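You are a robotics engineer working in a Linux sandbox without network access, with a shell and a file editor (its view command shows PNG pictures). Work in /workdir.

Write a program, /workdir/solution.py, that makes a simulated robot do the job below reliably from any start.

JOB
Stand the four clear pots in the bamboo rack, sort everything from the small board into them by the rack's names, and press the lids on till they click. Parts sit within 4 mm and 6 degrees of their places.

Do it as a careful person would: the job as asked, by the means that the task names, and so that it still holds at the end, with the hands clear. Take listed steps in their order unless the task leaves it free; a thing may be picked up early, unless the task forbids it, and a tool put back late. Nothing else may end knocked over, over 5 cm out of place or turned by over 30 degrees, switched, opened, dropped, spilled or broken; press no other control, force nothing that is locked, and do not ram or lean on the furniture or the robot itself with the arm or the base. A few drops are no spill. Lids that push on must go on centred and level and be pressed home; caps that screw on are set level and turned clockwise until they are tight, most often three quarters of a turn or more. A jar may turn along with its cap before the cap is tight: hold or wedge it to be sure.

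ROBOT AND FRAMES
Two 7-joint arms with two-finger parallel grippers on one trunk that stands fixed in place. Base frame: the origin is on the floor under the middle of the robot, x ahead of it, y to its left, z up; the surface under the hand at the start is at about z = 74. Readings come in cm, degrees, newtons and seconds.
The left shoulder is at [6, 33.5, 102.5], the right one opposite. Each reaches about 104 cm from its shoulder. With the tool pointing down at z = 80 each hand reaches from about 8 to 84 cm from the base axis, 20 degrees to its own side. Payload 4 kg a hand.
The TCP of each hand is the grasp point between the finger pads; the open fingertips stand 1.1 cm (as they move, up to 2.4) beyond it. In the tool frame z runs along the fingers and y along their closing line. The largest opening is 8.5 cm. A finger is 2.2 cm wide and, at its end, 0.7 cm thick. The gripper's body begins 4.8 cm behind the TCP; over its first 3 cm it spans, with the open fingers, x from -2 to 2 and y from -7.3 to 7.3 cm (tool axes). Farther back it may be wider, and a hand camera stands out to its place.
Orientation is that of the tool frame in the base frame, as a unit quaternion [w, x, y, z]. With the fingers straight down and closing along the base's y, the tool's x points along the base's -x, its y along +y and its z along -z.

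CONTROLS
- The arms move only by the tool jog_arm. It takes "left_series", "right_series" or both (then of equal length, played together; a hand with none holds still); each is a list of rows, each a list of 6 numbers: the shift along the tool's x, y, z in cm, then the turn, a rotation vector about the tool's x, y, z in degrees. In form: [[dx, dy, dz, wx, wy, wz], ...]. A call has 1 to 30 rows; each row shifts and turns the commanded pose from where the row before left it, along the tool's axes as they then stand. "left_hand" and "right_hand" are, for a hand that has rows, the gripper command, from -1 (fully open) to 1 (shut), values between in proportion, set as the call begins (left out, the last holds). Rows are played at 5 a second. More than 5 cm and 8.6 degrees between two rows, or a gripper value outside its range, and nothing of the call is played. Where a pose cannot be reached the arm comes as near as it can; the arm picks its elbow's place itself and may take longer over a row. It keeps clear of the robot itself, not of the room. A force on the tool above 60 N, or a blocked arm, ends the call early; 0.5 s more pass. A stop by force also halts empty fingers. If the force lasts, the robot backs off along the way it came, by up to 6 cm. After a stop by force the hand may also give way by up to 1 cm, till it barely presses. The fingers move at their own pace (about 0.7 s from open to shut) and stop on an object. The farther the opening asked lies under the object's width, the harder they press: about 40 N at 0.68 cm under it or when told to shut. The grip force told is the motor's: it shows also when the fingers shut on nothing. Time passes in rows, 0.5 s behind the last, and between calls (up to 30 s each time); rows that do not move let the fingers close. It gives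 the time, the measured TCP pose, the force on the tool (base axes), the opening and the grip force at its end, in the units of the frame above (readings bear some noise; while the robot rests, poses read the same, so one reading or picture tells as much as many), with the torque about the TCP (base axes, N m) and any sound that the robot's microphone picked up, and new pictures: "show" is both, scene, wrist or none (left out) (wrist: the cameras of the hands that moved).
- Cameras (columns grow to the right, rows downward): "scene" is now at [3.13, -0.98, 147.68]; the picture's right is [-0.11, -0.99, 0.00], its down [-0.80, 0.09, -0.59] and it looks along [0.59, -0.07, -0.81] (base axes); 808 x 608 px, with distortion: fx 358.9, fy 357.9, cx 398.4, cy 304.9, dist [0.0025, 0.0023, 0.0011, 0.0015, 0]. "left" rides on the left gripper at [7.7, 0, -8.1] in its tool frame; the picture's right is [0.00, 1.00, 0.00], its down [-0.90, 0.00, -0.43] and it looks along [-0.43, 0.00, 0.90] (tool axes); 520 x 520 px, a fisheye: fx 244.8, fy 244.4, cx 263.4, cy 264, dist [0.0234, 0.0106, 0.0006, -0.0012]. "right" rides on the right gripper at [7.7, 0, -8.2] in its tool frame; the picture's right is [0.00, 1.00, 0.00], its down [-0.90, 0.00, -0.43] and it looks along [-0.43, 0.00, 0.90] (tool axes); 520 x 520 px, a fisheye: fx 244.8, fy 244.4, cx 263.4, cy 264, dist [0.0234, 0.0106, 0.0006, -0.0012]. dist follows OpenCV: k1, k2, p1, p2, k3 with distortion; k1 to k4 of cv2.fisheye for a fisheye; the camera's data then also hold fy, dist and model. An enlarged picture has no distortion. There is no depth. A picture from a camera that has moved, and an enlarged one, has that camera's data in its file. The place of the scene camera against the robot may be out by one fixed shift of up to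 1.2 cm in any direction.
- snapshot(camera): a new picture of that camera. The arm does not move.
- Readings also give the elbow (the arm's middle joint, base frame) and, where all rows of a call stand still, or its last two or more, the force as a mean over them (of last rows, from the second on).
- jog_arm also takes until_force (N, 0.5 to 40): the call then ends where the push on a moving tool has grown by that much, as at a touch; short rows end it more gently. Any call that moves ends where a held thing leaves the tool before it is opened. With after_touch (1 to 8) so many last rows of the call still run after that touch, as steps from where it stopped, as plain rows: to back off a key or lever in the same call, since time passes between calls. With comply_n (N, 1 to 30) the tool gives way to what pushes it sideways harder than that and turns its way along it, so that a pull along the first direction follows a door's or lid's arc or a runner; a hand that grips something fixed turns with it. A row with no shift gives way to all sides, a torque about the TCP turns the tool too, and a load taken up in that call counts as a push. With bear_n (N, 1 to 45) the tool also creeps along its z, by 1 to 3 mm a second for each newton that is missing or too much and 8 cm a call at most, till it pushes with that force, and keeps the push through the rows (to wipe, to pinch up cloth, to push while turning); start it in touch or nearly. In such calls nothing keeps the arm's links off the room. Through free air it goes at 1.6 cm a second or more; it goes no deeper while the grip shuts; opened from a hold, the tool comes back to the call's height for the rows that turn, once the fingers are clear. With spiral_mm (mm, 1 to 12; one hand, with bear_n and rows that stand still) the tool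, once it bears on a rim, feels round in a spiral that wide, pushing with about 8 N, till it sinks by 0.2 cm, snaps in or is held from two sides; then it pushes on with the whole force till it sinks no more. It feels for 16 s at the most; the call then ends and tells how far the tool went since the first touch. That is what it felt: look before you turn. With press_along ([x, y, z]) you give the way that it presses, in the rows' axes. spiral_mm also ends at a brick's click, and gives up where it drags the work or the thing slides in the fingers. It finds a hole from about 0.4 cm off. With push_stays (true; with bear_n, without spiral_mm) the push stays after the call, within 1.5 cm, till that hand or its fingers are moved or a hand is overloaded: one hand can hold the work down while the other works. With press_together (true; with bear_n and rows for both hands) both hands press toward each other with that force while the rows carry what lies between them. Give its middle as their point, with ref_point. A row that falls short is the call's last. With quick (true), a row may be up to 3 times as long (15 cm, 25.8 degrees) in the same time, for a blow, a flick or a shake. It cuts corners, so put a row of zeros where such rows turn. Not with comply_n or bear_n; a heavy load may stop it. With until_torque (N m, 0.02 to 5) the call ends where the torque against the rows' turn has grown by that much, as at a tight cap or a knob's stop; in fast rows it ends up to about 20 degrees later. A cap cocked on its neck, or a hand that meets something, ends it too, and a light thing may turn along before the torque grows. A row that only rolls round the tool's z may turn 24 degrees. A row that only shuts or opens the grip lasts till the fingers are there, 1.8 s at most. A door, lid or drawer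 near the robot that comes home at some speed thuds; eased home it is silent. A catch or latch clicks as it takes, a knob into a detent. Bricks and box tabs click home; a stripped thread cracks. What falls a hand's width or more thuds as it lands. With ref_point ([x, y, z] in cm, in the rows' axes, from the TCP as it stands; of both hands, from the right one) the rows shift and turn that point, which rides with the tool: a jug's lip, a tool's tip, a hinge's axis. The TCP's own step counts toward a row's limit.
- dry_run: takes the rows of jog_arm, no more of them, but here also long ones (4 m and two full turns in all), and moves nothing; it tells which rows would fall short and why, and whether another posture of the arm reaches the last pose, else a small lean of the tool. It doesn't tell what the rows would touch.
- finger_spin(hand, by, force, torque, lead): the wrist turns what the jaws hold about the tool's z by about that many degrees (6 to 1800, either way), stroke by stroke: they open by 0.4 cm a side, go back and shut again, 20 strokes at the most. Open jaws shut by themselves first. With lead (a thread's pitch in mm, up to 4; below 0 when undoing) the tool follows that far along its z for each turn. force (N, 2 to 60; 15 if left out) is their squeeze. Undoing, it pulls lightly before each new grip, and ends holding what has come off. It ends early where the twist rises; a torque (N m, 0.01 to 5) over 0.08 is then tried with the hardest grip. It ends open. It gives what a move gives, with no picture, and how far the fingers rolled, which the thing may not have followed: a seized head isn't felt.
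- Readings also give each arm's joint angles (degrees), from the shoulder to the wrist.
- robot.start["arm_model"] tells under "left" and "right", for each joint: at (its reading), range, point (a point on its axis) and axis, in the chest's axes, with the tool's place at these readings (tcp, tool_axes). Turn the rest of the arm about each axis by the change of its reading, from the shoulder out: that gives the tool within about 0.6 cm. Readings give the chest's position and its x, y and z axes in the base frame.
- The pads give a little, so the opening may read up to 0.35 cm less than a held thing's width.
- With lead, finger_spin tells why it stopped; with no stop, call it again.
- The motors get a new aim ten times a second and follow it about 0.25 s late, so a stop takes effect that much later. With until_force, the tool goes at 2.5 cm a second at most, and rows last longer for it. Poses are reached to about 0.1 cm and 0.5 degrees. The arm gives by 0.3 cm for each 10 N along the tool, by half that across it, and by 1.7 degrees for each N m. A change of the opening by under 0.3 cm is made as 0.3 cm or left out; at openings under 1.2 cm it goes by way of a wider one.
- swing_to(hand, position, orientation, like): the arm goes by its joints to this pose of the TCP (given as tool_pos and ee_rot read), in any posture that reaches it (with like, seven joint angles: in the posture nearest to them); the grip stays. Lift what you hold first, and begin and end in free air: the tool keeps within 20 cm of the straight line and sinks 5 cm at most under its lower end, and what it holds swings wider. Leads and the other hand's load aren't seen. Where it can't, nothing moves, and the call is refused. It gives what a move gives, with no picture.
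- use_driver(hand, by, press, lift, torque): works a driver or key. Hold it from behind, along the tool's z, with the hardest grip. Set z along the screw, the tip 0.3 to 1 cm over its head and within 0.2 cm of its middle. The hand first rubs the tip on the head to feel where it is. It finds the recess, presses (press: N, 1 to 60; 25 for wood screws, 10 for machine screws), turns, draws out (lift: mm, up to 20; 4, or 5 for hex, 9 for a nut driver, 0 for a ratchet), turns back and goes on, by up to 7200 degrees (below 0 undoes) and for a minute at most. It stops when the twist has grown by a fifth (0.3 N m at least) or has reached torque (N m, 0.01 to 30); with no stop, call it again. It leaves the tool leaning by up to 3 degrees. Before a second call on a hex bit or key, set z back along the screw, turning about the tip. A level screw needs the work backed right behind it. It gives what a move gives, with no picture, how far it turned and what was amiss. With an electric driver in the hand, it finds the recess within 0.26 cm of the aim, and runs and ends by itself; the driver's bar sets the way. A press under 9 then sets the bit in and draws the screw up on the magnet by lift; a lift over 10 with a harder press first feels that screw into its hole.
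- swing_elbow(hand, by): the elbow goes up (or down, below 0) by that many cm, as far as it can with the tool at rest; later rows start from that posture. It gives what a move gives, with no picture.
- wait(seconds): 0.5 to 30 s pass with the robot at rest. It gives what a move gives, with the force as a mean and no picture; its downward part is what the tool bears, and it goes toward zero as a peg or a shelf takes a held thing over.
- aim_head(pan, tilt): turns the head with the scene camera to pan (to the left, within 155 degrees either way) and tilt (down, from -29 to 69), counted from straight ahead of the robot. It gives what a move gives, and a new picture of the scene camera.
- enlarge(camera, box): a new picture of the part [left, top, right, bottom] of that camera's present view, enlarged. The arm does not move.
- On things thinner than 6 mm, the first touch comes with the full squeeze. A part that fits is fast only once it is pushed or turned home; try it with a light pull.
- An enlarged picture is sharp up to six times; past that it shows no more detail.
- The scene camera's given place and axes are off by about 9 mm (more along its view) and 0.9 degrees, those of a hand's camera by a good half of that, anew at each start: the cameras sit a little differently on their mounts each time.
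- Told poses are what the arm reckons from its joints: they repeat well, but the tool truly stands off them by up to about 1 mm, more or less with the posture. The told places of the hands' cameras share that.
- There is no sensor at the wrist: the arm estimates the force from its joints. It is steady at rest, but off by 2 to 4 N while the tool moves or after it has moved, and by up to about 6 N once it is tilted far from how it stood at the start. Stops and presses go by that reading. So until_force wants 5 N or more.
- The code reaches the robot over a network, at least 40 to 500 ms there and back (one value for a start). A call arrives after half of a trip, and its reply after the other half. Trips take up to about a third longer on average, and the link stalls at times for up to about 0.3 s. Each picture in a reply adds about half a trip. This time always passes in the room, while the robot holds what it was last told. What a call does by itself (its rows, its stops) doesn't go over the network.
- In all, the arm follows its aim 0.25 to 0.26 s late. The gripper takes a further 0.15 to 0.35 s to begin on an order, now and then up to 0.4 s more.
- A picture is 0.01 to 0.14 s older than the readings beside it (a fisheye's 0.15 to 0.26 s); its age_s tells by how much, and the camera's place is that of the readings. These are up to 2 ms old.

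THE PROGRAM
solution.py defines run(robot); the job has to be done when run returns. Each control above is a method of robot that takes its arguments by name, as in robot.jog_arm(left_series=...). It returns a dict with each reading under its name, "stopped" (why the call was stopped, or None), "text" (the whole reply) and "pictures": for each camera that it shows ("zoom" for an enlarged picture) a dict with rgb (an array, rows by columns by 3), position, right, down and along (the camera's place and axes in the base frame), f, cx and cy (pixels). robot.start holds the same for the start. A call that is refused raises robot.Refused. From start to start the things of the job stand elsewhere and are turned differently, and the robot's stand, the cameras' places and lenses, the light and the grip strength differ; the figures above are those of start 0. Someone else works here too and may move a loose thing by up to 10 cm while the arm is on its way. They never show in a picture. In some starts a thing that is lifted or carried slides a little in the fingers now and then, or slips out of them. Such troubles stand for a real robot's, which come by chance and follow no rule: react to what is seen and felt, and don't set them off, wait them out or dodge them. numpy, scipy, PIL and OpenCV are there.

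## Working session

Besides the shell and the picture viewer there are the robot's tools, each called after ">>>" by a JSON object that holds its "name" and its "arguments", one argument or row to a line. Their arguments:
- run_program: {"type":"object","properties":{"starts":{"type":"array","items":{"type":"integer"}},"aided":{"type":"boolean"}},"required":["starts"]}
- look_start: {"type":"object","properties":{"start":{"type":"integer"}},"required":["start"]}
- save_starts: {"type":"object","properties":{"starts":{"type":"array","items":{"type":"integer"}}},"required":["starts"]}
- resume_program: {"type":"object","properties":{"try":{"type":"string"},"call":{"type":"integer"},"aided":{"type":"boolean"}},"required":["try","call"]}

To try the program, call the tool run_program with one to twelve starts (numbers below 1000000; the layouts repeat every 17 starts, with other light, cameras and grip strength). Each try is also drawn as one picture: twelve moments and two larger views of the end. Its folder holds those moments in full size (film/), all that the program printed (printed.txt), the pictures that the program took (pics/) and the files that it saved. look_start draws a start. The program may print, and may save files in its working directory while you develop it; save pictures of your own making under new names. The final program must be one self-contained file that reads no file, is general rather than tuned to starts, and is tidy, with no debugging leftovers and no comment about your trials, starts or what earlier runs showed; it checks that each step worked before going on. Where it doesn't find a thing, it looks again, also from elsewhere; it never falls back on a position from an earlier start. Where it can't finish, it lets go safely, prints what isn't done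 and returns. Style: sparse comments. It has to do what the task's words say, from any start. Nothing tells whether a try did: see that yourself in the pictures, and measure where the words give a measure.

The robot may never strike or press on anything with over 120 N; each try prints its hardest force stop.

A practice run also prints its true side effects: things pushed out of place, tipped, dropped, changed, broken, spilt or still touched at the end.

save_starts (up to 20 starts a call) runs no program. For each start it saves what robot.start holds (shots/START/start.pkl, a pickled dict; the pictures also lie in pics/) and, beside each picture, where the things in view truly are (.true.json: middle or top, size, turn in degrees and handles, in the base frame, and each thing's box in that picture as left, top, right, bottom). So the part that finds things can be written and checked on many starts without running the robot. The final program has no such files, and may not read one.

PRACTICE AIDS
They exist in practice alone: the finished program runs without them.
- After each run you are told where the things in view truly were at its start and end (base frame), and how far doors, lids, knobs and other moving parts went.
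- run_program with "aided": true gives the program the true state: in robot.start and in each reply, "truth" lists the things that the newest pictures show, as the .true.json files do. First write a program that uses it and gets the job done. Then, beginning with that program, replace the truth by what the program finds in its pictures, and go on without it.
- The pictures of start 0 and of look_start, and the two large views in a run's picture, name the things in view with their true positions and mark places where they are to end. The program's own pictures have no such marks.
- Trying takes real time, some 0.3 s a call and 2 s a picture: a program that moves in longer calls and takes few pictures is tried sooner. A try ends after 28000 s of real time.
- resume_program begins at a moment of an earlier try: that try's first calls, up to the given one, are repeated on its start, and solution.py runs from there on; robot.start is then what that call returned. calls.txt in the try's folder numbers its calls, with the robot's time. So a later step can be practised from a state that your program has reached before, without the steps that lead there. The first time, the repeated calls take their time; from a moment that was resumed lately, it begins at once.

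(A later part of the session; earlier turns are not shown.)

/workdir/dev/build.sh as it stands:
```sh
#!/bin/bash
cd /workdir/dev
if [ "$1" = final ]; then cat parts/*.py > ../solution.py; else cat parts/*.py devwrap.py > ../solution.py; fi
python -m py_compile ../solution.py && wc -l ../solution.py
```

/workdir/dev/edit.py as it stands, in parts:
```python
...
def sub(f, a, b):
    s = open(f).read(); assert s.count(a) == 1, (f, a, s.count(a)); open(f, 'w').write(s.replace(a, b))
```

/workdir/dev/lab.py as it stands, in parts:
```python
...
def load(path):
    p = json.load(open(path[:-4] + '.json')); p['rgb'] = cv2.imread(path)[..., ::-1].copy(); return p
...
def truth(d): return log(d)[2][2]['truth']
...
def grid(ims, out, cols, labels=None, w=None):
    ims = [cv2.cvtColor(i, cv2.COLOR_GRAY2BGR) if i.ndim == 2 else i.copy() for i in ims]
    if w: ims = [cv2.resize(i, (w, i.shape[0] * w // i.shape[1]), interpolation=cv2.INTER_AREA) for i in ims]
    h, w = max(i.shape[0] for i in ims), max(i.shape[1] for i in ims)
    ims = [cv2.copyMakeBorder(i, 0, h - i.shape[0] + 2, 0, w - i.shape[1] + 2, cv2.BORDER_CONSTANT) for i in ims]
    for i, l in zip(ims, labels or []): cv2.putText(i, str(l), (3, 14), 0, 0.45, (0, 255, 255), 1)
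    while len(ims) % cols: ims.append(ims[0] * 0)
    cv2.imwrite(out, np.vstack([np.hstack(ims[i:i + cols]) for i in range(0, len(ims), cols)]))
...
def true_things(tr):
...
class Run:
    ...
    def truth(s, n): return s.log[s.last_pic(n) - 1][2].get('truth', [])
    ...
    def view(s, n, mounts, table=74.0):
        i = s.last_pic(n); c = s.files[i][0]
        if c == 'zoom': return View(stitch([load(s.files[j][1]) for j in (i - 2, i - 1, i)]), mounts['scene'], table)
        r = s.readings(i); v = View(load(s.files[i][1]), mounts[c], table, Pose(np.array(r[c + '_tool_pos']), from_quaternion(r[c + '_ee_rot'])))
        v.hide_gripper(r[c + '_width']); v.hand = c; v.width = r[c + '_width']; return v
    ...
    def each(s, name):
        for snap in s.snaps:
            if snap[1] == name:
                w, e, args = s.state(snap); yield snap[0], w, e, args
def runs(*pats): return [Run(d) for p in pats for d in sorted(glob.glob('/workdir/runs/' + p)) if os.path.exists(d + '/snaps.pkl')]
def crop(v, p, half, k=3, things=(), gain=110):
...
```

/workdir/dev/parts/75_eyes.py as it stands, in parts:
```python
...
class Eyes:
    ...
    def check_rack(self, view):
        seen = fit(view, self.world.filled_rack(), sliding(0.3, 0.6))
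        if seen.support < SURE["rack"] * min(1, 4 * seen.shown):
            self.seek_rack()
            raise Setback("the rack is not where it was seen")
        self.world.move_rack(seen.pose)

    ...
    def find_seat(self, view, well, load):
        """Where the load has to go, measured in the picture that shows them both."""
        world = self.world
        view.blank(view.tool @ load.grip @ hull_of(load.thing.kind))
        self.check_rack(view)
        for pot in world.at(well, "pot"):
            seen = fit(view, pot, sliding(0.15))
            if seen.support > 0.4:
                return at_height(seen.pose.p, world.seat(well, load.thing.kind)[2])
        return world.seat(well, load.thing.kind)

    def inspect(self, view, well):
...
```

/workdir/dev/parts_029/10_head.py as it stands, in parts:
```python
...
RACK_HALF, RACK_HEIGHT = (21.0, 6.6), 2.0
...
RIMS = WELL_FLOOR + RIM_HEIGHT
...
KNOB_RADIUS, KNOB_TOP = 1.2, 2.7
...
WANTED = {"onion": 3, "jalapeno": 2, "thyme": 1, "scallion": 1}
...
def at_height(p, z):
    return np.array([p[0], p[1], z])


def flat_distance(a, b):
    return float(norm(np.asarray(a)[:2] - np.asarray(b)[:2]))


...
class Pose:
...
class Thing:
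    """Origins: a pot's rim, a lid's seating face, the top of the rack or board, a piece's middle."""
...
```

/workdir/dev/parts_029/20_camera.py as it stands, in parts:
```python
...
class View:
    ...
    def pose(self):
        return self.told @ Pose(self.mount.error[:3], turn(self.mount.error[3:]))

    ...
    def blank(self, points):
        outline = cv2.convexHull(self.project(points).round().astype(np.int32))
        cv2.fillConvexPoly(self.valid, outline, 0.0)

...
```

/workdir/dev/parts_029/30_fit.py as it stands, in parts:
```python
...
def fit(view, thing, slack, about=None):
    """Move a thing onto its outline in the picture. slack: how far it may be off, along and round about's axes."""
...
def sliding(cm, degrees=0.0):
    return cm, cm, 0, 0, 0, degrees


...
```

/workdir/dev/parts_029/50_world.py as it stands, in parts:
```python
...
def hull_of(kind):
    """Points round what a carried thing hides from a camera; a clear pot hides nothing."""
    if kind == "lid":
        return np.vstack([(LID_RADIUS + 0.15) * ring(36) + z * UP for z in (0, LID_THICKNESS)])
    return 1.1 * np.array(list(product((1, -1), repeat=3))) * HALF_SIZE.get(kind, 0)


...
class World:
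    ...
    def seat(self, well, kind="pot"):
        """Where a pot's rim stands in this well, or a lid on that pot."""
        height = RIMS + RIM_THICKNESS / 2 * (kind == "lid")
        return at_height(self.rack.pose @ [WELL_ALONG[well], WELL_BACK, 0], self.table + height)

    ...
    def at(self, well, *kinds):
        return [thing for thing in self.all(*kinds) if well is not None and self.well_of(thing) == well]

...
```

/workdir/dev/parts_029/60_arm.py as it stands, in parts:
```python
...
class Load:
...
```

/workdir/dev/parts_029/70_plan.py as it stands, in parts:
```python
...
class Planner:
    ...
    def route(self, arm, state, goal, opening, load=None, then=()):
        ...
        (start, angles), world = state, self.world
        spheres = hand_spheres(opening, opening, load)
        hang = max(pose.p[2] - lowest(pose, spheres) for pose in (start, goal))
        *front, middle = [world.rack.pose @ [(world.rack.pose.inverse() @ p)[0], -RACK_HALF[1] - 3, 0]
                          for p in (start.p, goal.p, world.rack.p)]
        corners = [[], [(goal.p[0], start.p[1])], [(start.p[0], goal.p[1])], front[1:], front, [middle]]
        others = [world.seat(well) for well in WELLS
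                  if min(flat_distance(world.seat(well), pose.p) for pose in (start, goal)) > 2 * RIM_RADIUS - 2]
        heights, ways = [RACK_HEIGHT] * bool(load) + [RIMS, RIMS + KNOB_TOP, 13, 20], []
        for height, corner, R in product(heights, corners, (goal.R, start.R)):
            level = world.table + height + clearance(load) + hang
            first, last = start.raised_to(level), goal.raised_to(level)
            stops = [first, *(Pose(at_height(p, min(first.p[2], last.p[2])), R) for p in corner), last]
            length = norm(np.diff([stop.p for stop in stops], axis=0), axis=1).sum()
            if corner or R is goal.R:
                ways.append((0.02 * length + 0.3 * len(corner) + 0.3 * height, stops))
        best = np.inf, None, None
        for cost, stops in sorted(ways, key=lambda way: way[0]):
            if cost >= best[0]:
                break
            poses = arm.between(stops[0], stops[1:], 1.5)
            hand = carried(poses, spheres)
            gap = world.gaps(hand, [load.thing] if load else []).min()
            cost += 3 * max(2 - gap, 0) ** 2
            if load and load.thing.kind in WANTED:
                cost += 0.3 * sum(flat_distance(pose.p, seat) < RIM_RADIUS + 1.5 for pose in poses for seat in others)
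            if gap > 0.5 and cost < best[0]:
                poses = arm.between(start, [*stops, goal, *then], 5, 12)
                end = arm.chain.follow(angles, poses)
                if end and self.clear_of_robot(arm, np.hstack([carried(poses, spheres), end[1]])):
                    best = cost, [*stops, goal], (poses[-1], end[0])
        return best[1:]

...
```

```bash
cd /workdir/dev; diff -r parts parts_029 | grep -c '^[<>]'; cat parts/30_fit.py; cat > t41.py <<'EOF'
from lab import *
import re
rows=[];ims=[];L=[]
for r in runs('018*','019*','028*','029*'):
    for n,w,e,a in r.each('find_seat'):
        well,(kind,gp,gR)=a
        if kind!='lid': continue
        v=r.view(n,e.mounts,w.table); load=Load(Thing('lid',Pose(np.zeros(3))),Pose(gp,gR),2.4)
        held=v.tool@load.grip; T=true_things(r.truth(n))
        tl=min((t for t in T if t.kind=='lid'),key=lambda t:norm(t.p-held.p),default=None); tp=min((t for t in T if t.kind=='pot'),key=lambda t:flat_distance(t.p,w.seat(well)))
        if tl is None or not w.at(well,'pot'): continue
        v.blank(held@hull_of('lid'))
        try: e.check_rack(v)
        except Exception as ex: continue
        pot=w.at(well,'pot')[0]; s=fit(v,pot,sliding(0.15))
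        le=(held.p-tl.p)[:2]
        rows.append((*((s.pose.p-tp.p)[:2]-le),*((w.seat(well)-tp.p)[:2]-le),*((pot.p-tp.p)[:2]-le),s.support,s.shown,well))
        if norm(rows[-1][:2])>0.28:
            print(r.name,n,np.round(rows[-1],2)); ims.append(crop(v,pot.p,130,2,[([Thing('pot',s.pose)],(0,0,255))])); L.append(f'{r.name} {n}')
R=np.array(rows); pickle.dump(R,open('seat.pkl','wb'))
for nm,E in (('fit',R[:,:2]),('rack',R[:,2:4]),('noted',R[:,4:6]),('mean fit rack',(R[:,:2]+R[:,2:4])/2),('mean fit noted',(R[:,:2]+R[:,4:6])/2),('mean3',(R[:,:2]+R[:,2:4]+R[:,4:6])/3)):
    d=norm(E,axis=1); print(nm,len(d),'rms',np.sqrt((d**2).mean()).round(3),'top',np.sort(d)[::-1][:6])
grid(ims[:12],'m0.png',4,L,w=420)
EOF
time python t41.py
```

```text
17


# ---------------------------------------------------------------- fitting outlines to pictures

RIDGE, ANY_STEP = "ridge", "any step"
TRACE_STEP = 0.04


def rectangle(half, spacing):
    points, outward = [], []
    for axis, side in product((0, 1), (1, -1)):
        for t in np.linspace(0.5 - half[1 - axis], half[1 - axis] - 0.5, max(4, int(2 * half[1 - axis] / spacing))):
            outward.append(side * np.eye(3)[axis])
            points.append(outward[-1] * half[axis] + t * np.eye(3)[1 - axis])
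    return np.array(points), np.array(outward)


def outlines(thing, eye):
    """Edges in a thing's own frame: points, outward and upward directions, and the change of colour outward."""
    def silhouette(points, outward, bottom, top):
        near = np.sum((eye - points) * outward, axis=1) > 0
        return points + np.where(near, bottom, top)[:, None] * UP, outward, UP

    kind = thing.kind
    if thing.parts:
        return outlines(Thing(kind, thing.pose), eye) + [(points + part.p, *rest) for part in thing.parts
                                                        for points, *rest in outlines(part, eye - part.p)]
    if kind == "pot":
        return [(RIM_RADIUS * ring(90), ring(90), UP, RIDGE)]
    if kind == "foot":
        return [(FOOT_RADIUS * ring(90), ring(90), UP, (-0.2, 0, -1.6))]
    if kind == "well":
        return [(WELL_RADIUS * ring(48), ring(48), UP, (0.3, 0.3, 0))]
    if kind == "lid":
        return [(*silhouette(LID_RADIUS * ring(90), ring(90), 0, LID_THICKNESS), (0.7, -0.7, 0))]
    if kind == "board":
        return [(*silhouette(*rectangle(BOARD_HALF, 0.8), -BOARD_HEIGHT, 0), (-0.4, 0, 0.4))]
    if kind == "rack":
        strip, outward = rectangle(STRIP_HALF, 0.8)
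        return [(strip + [0, STRIP_MIDDLE, 0], outward, UP, (0, 0, -0.4)),
                (*silhouette(*rectangle(RACK_HALF, 1.2), -RACK_HEIGHT, 0), (-0.4, 0, 0.4))]
    outward = ring(48) @ align(UP, eye).T
    return [(HALF_SIZE[kind][0] * outward, outward, unit(eye), ANY_STEP)]


def contrast(rgb, look):
    """How strongly the sought edge shows at each place of profiles that run across it."""
    level = ndimage.uniform_filter1d(rgb.mean(axis=2), 15, axis=1) + 0.1
    if look == RIDGE:
        smooth = ndimage.gaussian_filter1d(rgb, 1.5, axis=1)
        before, after = (np.maximum(smooth - np.roll(smooth, shift, axis=1), 0) for shift in (7, -7))
        return np.sqrt(before * after).max(axis=2) / level
    slope = 5 * ndimage.gaussian_filter1d(rgb, 2, axis=1, order=1)
    return (norm(slope, axis=2) / 2 if look == ANY_STEP else slope @ np.array(look)) / level


class Trace:
    """The edges that a picture shows near a thing's outline, measured square to the lines of sight."""

    def __init__(self, view, thing, reach):
        eye, pose = view.pose.p, thing.pose
        self.offsets = TRACE_STEP * np.arange(-int(reach / TRACE_STEP) - 10, int(reach / TRACE_STEP) + 11)
        parts = []
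        for local, outward, up, look in outlines(thing, pose.inverse() @ eye):
            points, tangent = pose @ local, np.cross(up, outward) @ pose.R.T
            across = unit(np.cross(tangent, eye - points))
            across *= np.sign(np.sum(across * (outward @ pose.R.T), axis=1))[:, None]
            grid = points[:, None] + self.offsets[:, None] * across[:, None]
            rgb = sum(view.sample(grid + t * tangent[:, None]) for t in (-0.1, 0, 0.1)) / 3
            shown = ndimage.minimum_filter1d(view.shows(grid), 15, axis=1, mode="constant")
            parts.append((local, across, contrast(rgb, look) * shown, shown[:, len(self.offsets) // 2]))
        self.local, self.across, strength, self.shown = map(np.concatenate, zip(*parts))
        self.points = pose @ self.local
        self.grain = 0.02 + 0.4 * norm(self.points - eye, axis=1) / view.focal[0]
        before, after = np.roll(strength, 1, axis=1), np.roll(strength, -1, axis=1)
        peak = (strength > 0.03) & (strength > before) & (strength >= after) & (before != 0) & (after != 0)
        self.index, place = np.nonzero(peak)
        fraction = (after - before)[peak] / (2 * strength - before - after)[peak] / 2
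        self.offset = self.offsets[place] + TRACE_STEP * fraction
        self.weight = np.tanh(strength[peak] / 0.15)
        self.support = np.zeros_like(strength)
        self.support[peak] = self.weight
        self.support = ndimage.grey_dilation(self.support, structure=-0.05 * np.arange(-4, 5)[None] ** 2)

    def score(self, shifts):
        place = np.clip(np.round((shifts - self.offsets[0]) / TRACE_STEP), 0, len(self.offsets) - 1).astype(int)
        return self.support[np.arange(len(self.points)), place].sum(axis=-1)

    def close(self, shifts=0.0):
        """Weights of the edges that lie on the outline, once it is shifted so."""
        miss = (self.offset - (shifts + np.zeros(len(self.points)))[self.index]) / self.grain[self.index]
        return self.weight * np.clip(1 - (miss / 3) ** 2, 0, 1) ** 2


@dataclass
class Fit:
    pose: Pose
    support: float
    shown: float


def fit(view, thing, slack, about=None):
    """Move a thing onto its outline in the picture. slack: how far it may be off, along and round about's axes."""
    slack = np.array(slack, float)
    about = about or Pose(thing.p)
    random, x, pose = np.random.default_rng(0), np.zeros(6), thing.pose
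    size = norm(outlines(thing, UP)[0][0], axis=1).max()
    wide = min(2.0, 2 * (slack[:2].max() + slack[2] / 4 + np.radians(slack[3:].max()) * size))
    for reach in (wide, 0.4, 0.2):
        trace = Trace(view, replace(thing, pose=pose), reach)
        if len(trace.index) < 8:
            return Fit(thing.pose, 0.0, 0.0)
        levers = np.radians(np.cross(trace.points - about.p, trace.across))
        moves = np.c_[trace.across @ about.R, levers @ about.R] * slack
        rows, wanted = moves[trace.index], trace.offset + (moves @ x)[trace.index]
        here = moves @ x
        if reach > 0.2:
            count = max(3, np.count_nonzero(slack))
            picks = random.choice(len(rows), (1500, count), p=trace.weight / trace.weight.sum())
            a, b = rows[picks] / 0.06, wanted[picks, None] / 0.06
            trials = np.vstack([x, np.linalg.solve(a.mT @ a + np.eye(6), a.mT @ b)[..., 0]])
            x = trials[np.argmax(trace.score(trials @ moves.T - here) - 0.4 * np.sum(trials ** 2, axis=1))]
        for _ in range(5):
            weighted = rows.T * trace.close(moves @ x - here) / trace.grain[trace.index] ** 2 / 4
            x = np.linalg.solve(weighted @ rows + np.eye(6), weighted @ wanted)
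        pose = about @ Pose(x[:3] * slack[:3], turn(x[3:] * slack[3:])) @ about.inverse() @ thing.pose
    support = trace.score(moves @ x - here) / max(trace.shown.sum(), 0.25 * len(trace.shown))
    return Fit(pose, support, trace.shown.mean())


def fit_freely(view, thing, across, depth, tilt):
    """Fit with slack across the line of sight, and along it as a share of the distance."""
    sight = view.pose.p - thing.p
    return fit(view, thing, (across, across, depth * norm(sight), tilt, tilt, tilt), Pose(thing.p, align(UP, sight)))


def sliding(cm, degrees=0.0):
    return cm, cm, 0, 0, 0, degrees


def calibrate(views, things, mounts):
    """Find the cameras' mounting errors from several views of the same things. Returns the things' change of height."""
    def place(x):
        errors, shifts = np.split(x[1:].reshape(-1, 6), [len(mounts)])
        for mount, error in zip(mounts.values(), errors):
            mount.error = error
        return [thing.pose.nudged(np.r_[shift[:2], x[0], 0, 0, shift[5]]) for thing, shift in zip(things, shifts)]

    def misses(x):
        poses, cameras = place(x), {id(view): view.pose.inverse() for view in views}
        return np.concatenate([np.sum(planes * (cameras[id(view)] @ poses[i] @ local), axis=1)
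                               for view, i, local, planes in sightings] + [x / prior])

    looseness = [(0.9, 0.7) if name == "scene" else (0.4, 0.4) for name in mounts] + [(3.0, 3.0)] * len(things)
    prior = np.r_[0.15, np.repeat(looseness, 3)]
    x = np.concatenate([[0.0]] + [mount.error for mount in mounts.values()] + [np.zeros(6 * len(things))])
    for slack in (1.0, 0.2):
        sightings = []
        for view, (i, pose) in product(views, enumerate(place(x))):
            seen = fit(view, replace(things[i], pose=pose), (slack, slack, slack / 2, slack / 2, slack / 2, slack))
            if seen.support > 0.4 and seen.shown > 0.4:
                trace = Trace(view, replace(things[i], pose=seen.pose), 0.2)
                weight = trace.close()
                index, offset = trace.index[weight > 0.1], trace.offset[weight > 0.1]
                sight = unit(trace.points[index] + offset[:, None] * trace.across[index] - view.pose.p)
                planes = trace.across[index] - sight * np.sum(sight * trace.across[index], axis=1)[:, None]
                scale = np.sqrt(weight[weight > 0.1]) / trace.grain[index] / 2
                sightings.append((view, i, trace.local[index], planes @ view.pose.R * scale[:, None]))
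        slopes = optimize.approx_fprime(x, misses, 1e-4)
        for spread in (np.inf, np.inf, 8, 4, 2, 1, 1):
            miss = misses(x)
            trust = 1 / np.sqrt(1 + (miss / spread) ** 2)
            trust[-len(x):] = 1
            x = x - np.linalg.lstsq(slopes * trust[:, None], miss * trust)[0]
    for thing, pose in zip(things, place(x)):
        thing.pose = pose
    return x[0]
019s27 232 [ 0.12 -0.26 -0.04 -0.19  0.12 -0.26  0.    0.    0.  ]
019s33 246 [ 0.28 -0.06  0.06 -0.27  0.28 -0.06  0.    0.    0.  ]
028s38 251 [ 0.02 -0.39 -0.1  -0.14  0.03 -0.07  0.56  0.21  0.  ]
028s38 253 [ 0.11 -0.48 -0.03 -0.17  0.1  -0.11  0.43  0.17  0.  ]
029s51 268 [-0.06 -0.41 -0.02 -0.24 -0.02 -0.08  0.53  0.2   0.  ]
029s53 402 [-0.2   0.21 -0.28  0.12 -0.2   0.21  0.    0.    1.  ]
029s57 237 [ 0.17 -0.24 -0.02 -0.35  0.17 -0.24  0.    0.    0.  ]
fit 153 rms 0.138 top [0.49 0.41 0.39 0.3  0.29 0.29]
rack 153 rms 0.21 top [0.45 0.38 0.37 0.36 0.36 0.36]
noted 153 rms 0.129 top [0.34 0.32 0.3  0.29 0.29 0.28]
mean fit rack 153 rms 0.148 top [0.33 0.32 0.31 0.3  0.3  0.29]
mean fit noted 153 rms 0.125 top [0.31 0.3  0.29 0.29 0.28 0.28]
mean3 153 rms 0.131 top [0.3  0.29 0.29 0.27 0.26 0.26]
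real	0m20.386s
user	0m35.175s
sys	0m1.478s
```

View /workdir/dev/m0.png

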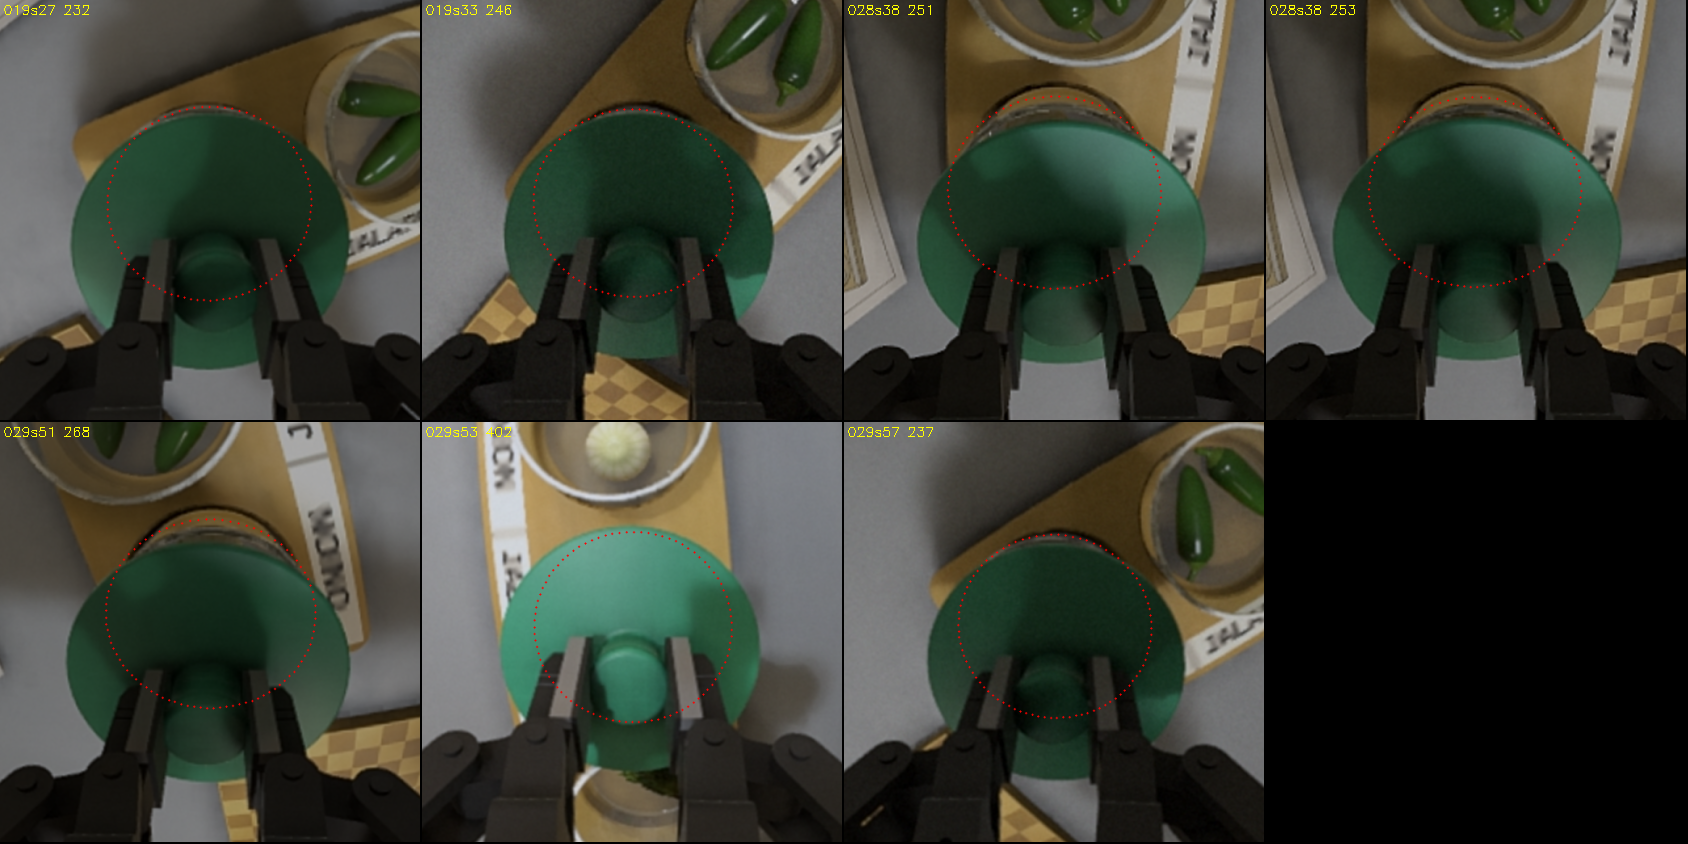

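```bash
cd /workdir/dev; python - <<'EOF'
import pickle, numpy as np
R=pickle.load(open('seat.pkl','rb')); n=np.linalg.norm
print('shown',np.percentile(R[:,7],[10,50,75,90,100]))
for nm,E in (('as run',np.where((R[:,6]>0.4)[:,None],R[:,:2],R[:,2:4])),('hybrid',np.where(((R[:,6]>0.4)&(R[:,7]>0.35))[:,None],R[:,:2],R[:,4:6]))):
    d=n(E,axis=1); print(nm,np.sqrt((d**2).mean()).round(3),np.sort(d)[::-1][:8].round(2))
from edit import *
sub('75_eyes.py', """        for pot in world.at(well, "pot"):
            seen = fit(view, pot, sliding(0.15))
            if seen.support > 0.4:
                return at_height(seen.pose.p, world.seat(well, load.thing.kind)[2])
        return world.seat(well, load.thing.kind)
""", """        seat = world.seat(well, load.thing.kind)
        for pot in world.at(well, "pot"):
            seen = fit(view, pot, sliding(0.15))
            seat = at_height(seen.pose.p if seen.support > 0.4 and seen.shown > 0.35 else pot.p, seat[2])
        return seat
""")
sub('70_plan.py', """        heights, ways = [RACK_HEIGHT] * bool(load) + [RIMS, RIMS + KNOB_TOP, 13, 20], []
""", """        heights, ways = [RACK_HEIGHT] * bool(load) + [RIMS, RIMS + KNOB_TOP, 13, 20], []
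        piece = bool(load) and load.thing.kind in WANTED
""")
sub('70_plan.py', "0.3 * len(corner) + 0.3 * height, stops))", "0.3 * len(corner) + (0.6 if piece else 0.3) * height, stops))")
sub('70_plan.py', """            if load and load.thing.kind in WANTED:
                cost += 0.3 * sum(""", """            if piece:
                cost += 0.3 * sum(""")
EOF
cat t9.py
```

```text
shown [0.         0.16666667 0.27777778 0.34444444 0.43333333]
as run 0.171 [0.49 0.41 0.39 0.35 0.33 0.32 0.31 0.31]
hybrid 0.13 [0.32 0.3  0.29 0.29 0.28 0.27 0.23 0.23]
from lab import *
import time
class FakeRobot:
    def __init__(s, d):
        s.start = pickle.load(open(f'/workdir/shots/{name(d)}/start.pkl', 'rb'))
def put(link, arm, pose, angles):
    link.readings = dict(link.readings)
    link.readings[arm.hand + '_tool_pos'] = pose.p; link.readings[arm.hand + '_ee_rot'] = to_quaternion(pose.R); link.readings[arm.hand + '_joint angles'] = angles
def home(link, arms):
    for a in arms: put(link, a, a.home, a.chain.follow(np.array(HOME[a.hand][2], float), [a.home])[0])
def desc(o):
    y, l = yaw_and_lean(o.pose.R); return f'{o.cost:.1f}/y{y:.0f}' + (f'/r{l[0]:.0f}p{l[1]:.0f}' if norm(l) > 1 else '')
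for d in [SURVEYS[int(i)] for i in sys.argv[1:]] or SURVEYS:
    t0 = time.time()
    m, th = calibrated(d); v = scene(d, m['scene']); T = true_things(truth(d))
    w = World(); w.area = find_table(v, 74); w.rack = [t for t in T if t.kind == 'rack'][0]; w.board = find_board(v, w.area, 74)
    w.sheets = find_sheets(v, ((w.rack.p[0] + 3, 100), (w.area[1][0], 85)), 74)
    w.things = [t for t in T if t.kind != 'rack']
    G = find_greens(v, w.area, 74, [])
    for t in w.all('jalapeno', 'thyme', 'scallion'):
        g = min(G, key=lambda g: flat_distance(g.p, t.p)); t.pose = Pose(t.p, g.pose.R)
    link = Link(FakeRobot(d)); arms = [Arm(link, h) for h in HANDS]; pl = Planner(w, arms)
    tasks = [(t, i) for i, t in enumerate(sorted(w.all('pot'), key=lambda t: -t.p[1]))]
    tasks += [(t, i) for i, k in enumerate(WANTED) for t in w.all(k)]
    tasks += [(t, i) for i, t in enumerate(sorted(w.all('lid'), key=lambda t: -t.p[1] - 0.5 * t.p[0]))]
    out = []
    for t, well in tasks:
        s = f'{t.kind[:3]}{well}:'
        for attempt in range(2):
            home(link, arms)
            spots = pl.spots_in(well, t.kind); c = pl.choose(t, spots); relay = False
            if not c or c[1].cost > 4:
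                hw = pl.resting_spots(t); c2 = pl.choose(t, hw)
                if not c or c2 and c2[1].cost < c[1].cost - 3: relay = True; c = c2; spots = hw; s += 'RELAY '
            if c is None: s += 'FAIL'; break
            arm, g = c
            _, st = pl.route(arm, arm.state, g.hover, g.opening, then=[g.pose]); load = Load.of(t, g)
            p, stops = pl.delivery(arm, st, load, spots)
            t.pose = p.pose @ load.grip
            s += f'{arm.hand[0].upper()} {desc(g)}>{desc(p)} n{len(stops)}'
            if t.kind in WANTED:
                z = w.ground(t.p) + height_of(t.kind); o = t.p - w.seat(well); s += f' d{t.p[2] - z:.1f}' + ('' if relay else f'@{norm(o[:2]):.1f}/{bearing(o):.0f}') + ' '
                t.pose = Pose(at_height(t.p, z), about_z(bearing(t.pose.R[:, 0])))
            if not relay: break
        if t.kind in os.environ.get('K','onion,jalapeno,thyme,scallion') or 'FAIL' in s or 'RELAY' in s: out.append(s)
    print(int(name(d)) % 17, f'{time.time() - t0:.0f}s', ' | '.join(out), flush=True)
```

```bash
cd /workdir/dev; sed -i "s/ n{len(stops)}'/ n{len(stops)} z{max(q.p[2] for q in stops):.1f}'/" t9.py; export OMP_NUM_THREADS=1 K=onion; (timeout 560 python t9.py 0 1 2 3 4 5 6 7 8 > t9a.txt 2>&1 & timeout 560 python t9.py 9 10 11 12 13 14 15 16 > t9b.txt 2>&1; wait); cat t9a.txt t9b.txt | cut -c1-330
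```

```text
0 125s oni0:L 0.2/y44>3.0/y90 n3 z84.6 d0.7@2.0/-90  | oni0:L 0.1/y58>3.4/y45 n3 z84.6 d0.7@2.0/45  | oni0:R 0.8/y-80/r0p15>6.5/y165/r-15p0 n3 z84.7 d2.8@2.0/157  | thy2:RELAY L 5.8/y180>1.4/y75 n3 z83.6 d0.2 R 0.3/y-15>2.1/y-90 n4 z84.1 d1.3@0.3/90 
1 82s oni0:L 0.1/y52>3.4/y135 n3 z84.6 d0.7@2.0/-45  | oni0:L 0.1/y178>3.9/y90 n3 z84.6 d0.7@2.0/90  | oni0:L 0.6/y27/r-0p-15>6.4/y-165/r15p0 n4 z84.6 d2.8@2.0/-158 
2 107s oni0:L 0.0/y62>3.3/y90 n3 z84.6 d0.7@2.0/-90  | oni0:L 1.5/y75/r-15p0>3.8/y45 n3 z84.6 d0.7@2.0/45  | oni0:L 0.8/y25/r-0p-15>6.7/y150/r15p0 n3 z84.6 d2.8@2.0/157 
3 75s oni0:L 0.0/y94>3.8/y135 n3 z84.6 d0.7@2.0/-45  | oni0:L 0.6/y42/r0p-15>4.4/y90 n3 z84.6 d0.7@2.0/90  | oni0:L 0.2/y180>6.5/y-165/r15p0 n3 z84.6 d2.8@2.0/-158 
4 150s oni0:L 0.0/y70>3.1/y90 n3 z84.6 d0.7@2.0/-90  | oni0:L 0.2/y55>3.6/y45 n3 z84.6 d0.7@2.0/45  | oni0:L 0.1/y51>6.5/y150/r15p0 n3 z84.6 d2.8@2.0/157 
9 114s oni0:L 0.1/y56>3.0/y90 n3 z84.6 d0.7@2.0/90  | oni0:L 0.0/y89>3.4/y45 n3 z84.6 d0.7@2.0/-135  | oni0:L 0.0/y79>6.3/y150/r-15p-0 n3 z84.6 d2.8@2.0/-23 
10 72s oni0:L 0.0/y109>3.9/y135/r0p15 n3 z84.6 d1.3@2.2/-45  | oni0:L 0.0/y100>5.4/y90 n3 z84.6 d0.7@2.0/90  | oni0:L 0.0/y89>6.8/y-165/r15p0 n3 z84.6 d2.8@2.0/-158 
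11 141s oni0:L 0.1/y54>3.0/y90 n3 z84.6 d0.7@2.0/-90  | oni0:L 0.1/y59>3.4/y45 n3 z84.6 d0.7@2.0/45  | oni0:L 0.6/y18/r0p-15>6.3/y150/r15p0 n3 z84.6 d2.8@2.0/157  | jal1:RELAY L 8.3/y80>1.2/y75 n3 z83.5 d0.2 R 0.0/y-25>3.3/y-90 n3 z84.1 d2.0@0.8/180 
12 74s oni0:L 0.1/y62>4.3/y135/r0p15 n3 z84.6 d1.3@2.2/-45  | oni0:L 0.1/y54>6.3/y75/r-15p0 n3 z84.6 d2.0@2.0/67  | oni0:L 0.1/y50>7.0/y180/r0p15 n3 z84.7 d2.0@1.7/180  | thy2:RELAY L 1.4/y165>1.5/y75 n5 z84.1 d0.2 R 0.3/y-105>4.1/y-150/r0p15 n3 z84.6 d1.3@0.3/23 
13 133s oni0:L 0.5/y31/r0p-15>3.0/y90 n3 z84.6 d0.7@2.0/90  | oni0:L 0.6/y26>3.4/y45 n3 z84.6 d0.7@2.0/-135  | oni0:L 0.1/y61>6.3/y165/r15p-0 n3 z84.6 d2.8@2.0/-23 
```

```bash
cd /workdir/dev; diff -r parts parts_029; ./build.sh final; cd ..; awk 'length>120' solution.py | wc -l; grep -n "truth\|FAULT\|DEBUG\|open(\|pickle\|note(" solution.py; grep -n "print(" solution.py; python -m pyflakes solution.py 2>&1 | head; ls runs | tail -3
```

```text
diff -r parts/40_find.py parts_029/40_find.py
211,212c211,213
<     hidden, distance = ~view.shows(chart.points), norm(chart.points - spot, axis=2)
<     free = ~np.any([hidden, *(covers(other, chart.points, 0.2) for other in others)], axis=0)
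---
>     free, distance = view.shows(chart.points), norm(chart.points - spot, axis=2)
>     for other in others:
>         free &= ~covers(other, chart.points, 0.2)
223,224c224,225
<         layers = [(leaf + 0.35 * hidden, leafy(kind), 1), *ends.get(kind, []),
<                   (leaf, lambda u, v: leafy(kind, 0.7)(u, v) & ~leafy(kind)(u, v), -1)]
---
>         layers = [(leaf, leafy(kind), 1), (leaf, lambda u, v: leafy(kind, 0.7)(u, v) & ~leafy(kind)(u, v), -1)]
>         layers += ends.get(kind, [])
diff -r parts/70_plan.py parts_029/70_plan.py
126d125
<         piece = bool(load) and load.thing.kind in WANTED
133c132
<                 ways.append((0.02 * length + 0.3 * len(corner) + (0.6 if piece else 0.3) * height, stops))
---
>                 ways.append((0.02 * length + 0.3 * len(corner) + 0.3 * height, stops))
142c141
<             if piece:
---
>             if load and load.thing.kind in WANTED:
diff -r parts/75_eyes.py parts_029/75_eyes.py
76c76
<         return [thing for thing in found if thing.kind in kinds and thing.p[0] > world.area[0][0] - 1]
---
>         return [thing for thing in found if thing.kind in kinds]
124d123
<         seat = world.seat(well, load.thing.kind)
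127,128c126,128
<             seat = at_height(seen.pose.p if seen.support > 0.4 and seen.shown > 0.35 else pot.p, seat[2])
<         return seat
---
>             if seen.support > 0.4:
>                 return at_height(seen.pose.p, world.seat(well, load.thing.kind)[2])
>         return world.seat(well, load.thing.kind)
diff -r parts/80_job.py parts_029/80_job.py
163,167c163
<                 try:
<                     self.eyes.locate(self.eyes.look(arm), thing)
<                 except Setback:
<                     self.planner.tried.append(grasp.pose)
<                     raise
---
>                 self.eyes.locate(self.eyes.look(arm), thing)
1766 ../solution.py
0
60:        print(f"Setback: {setback}.")
1766:    print(f"Not done: {', '.join(left)}." if left else "The pots stand in the rack, filled and closed.")
python3.13: No module named pyflakes
029_start60
029_start61
029_start62
```

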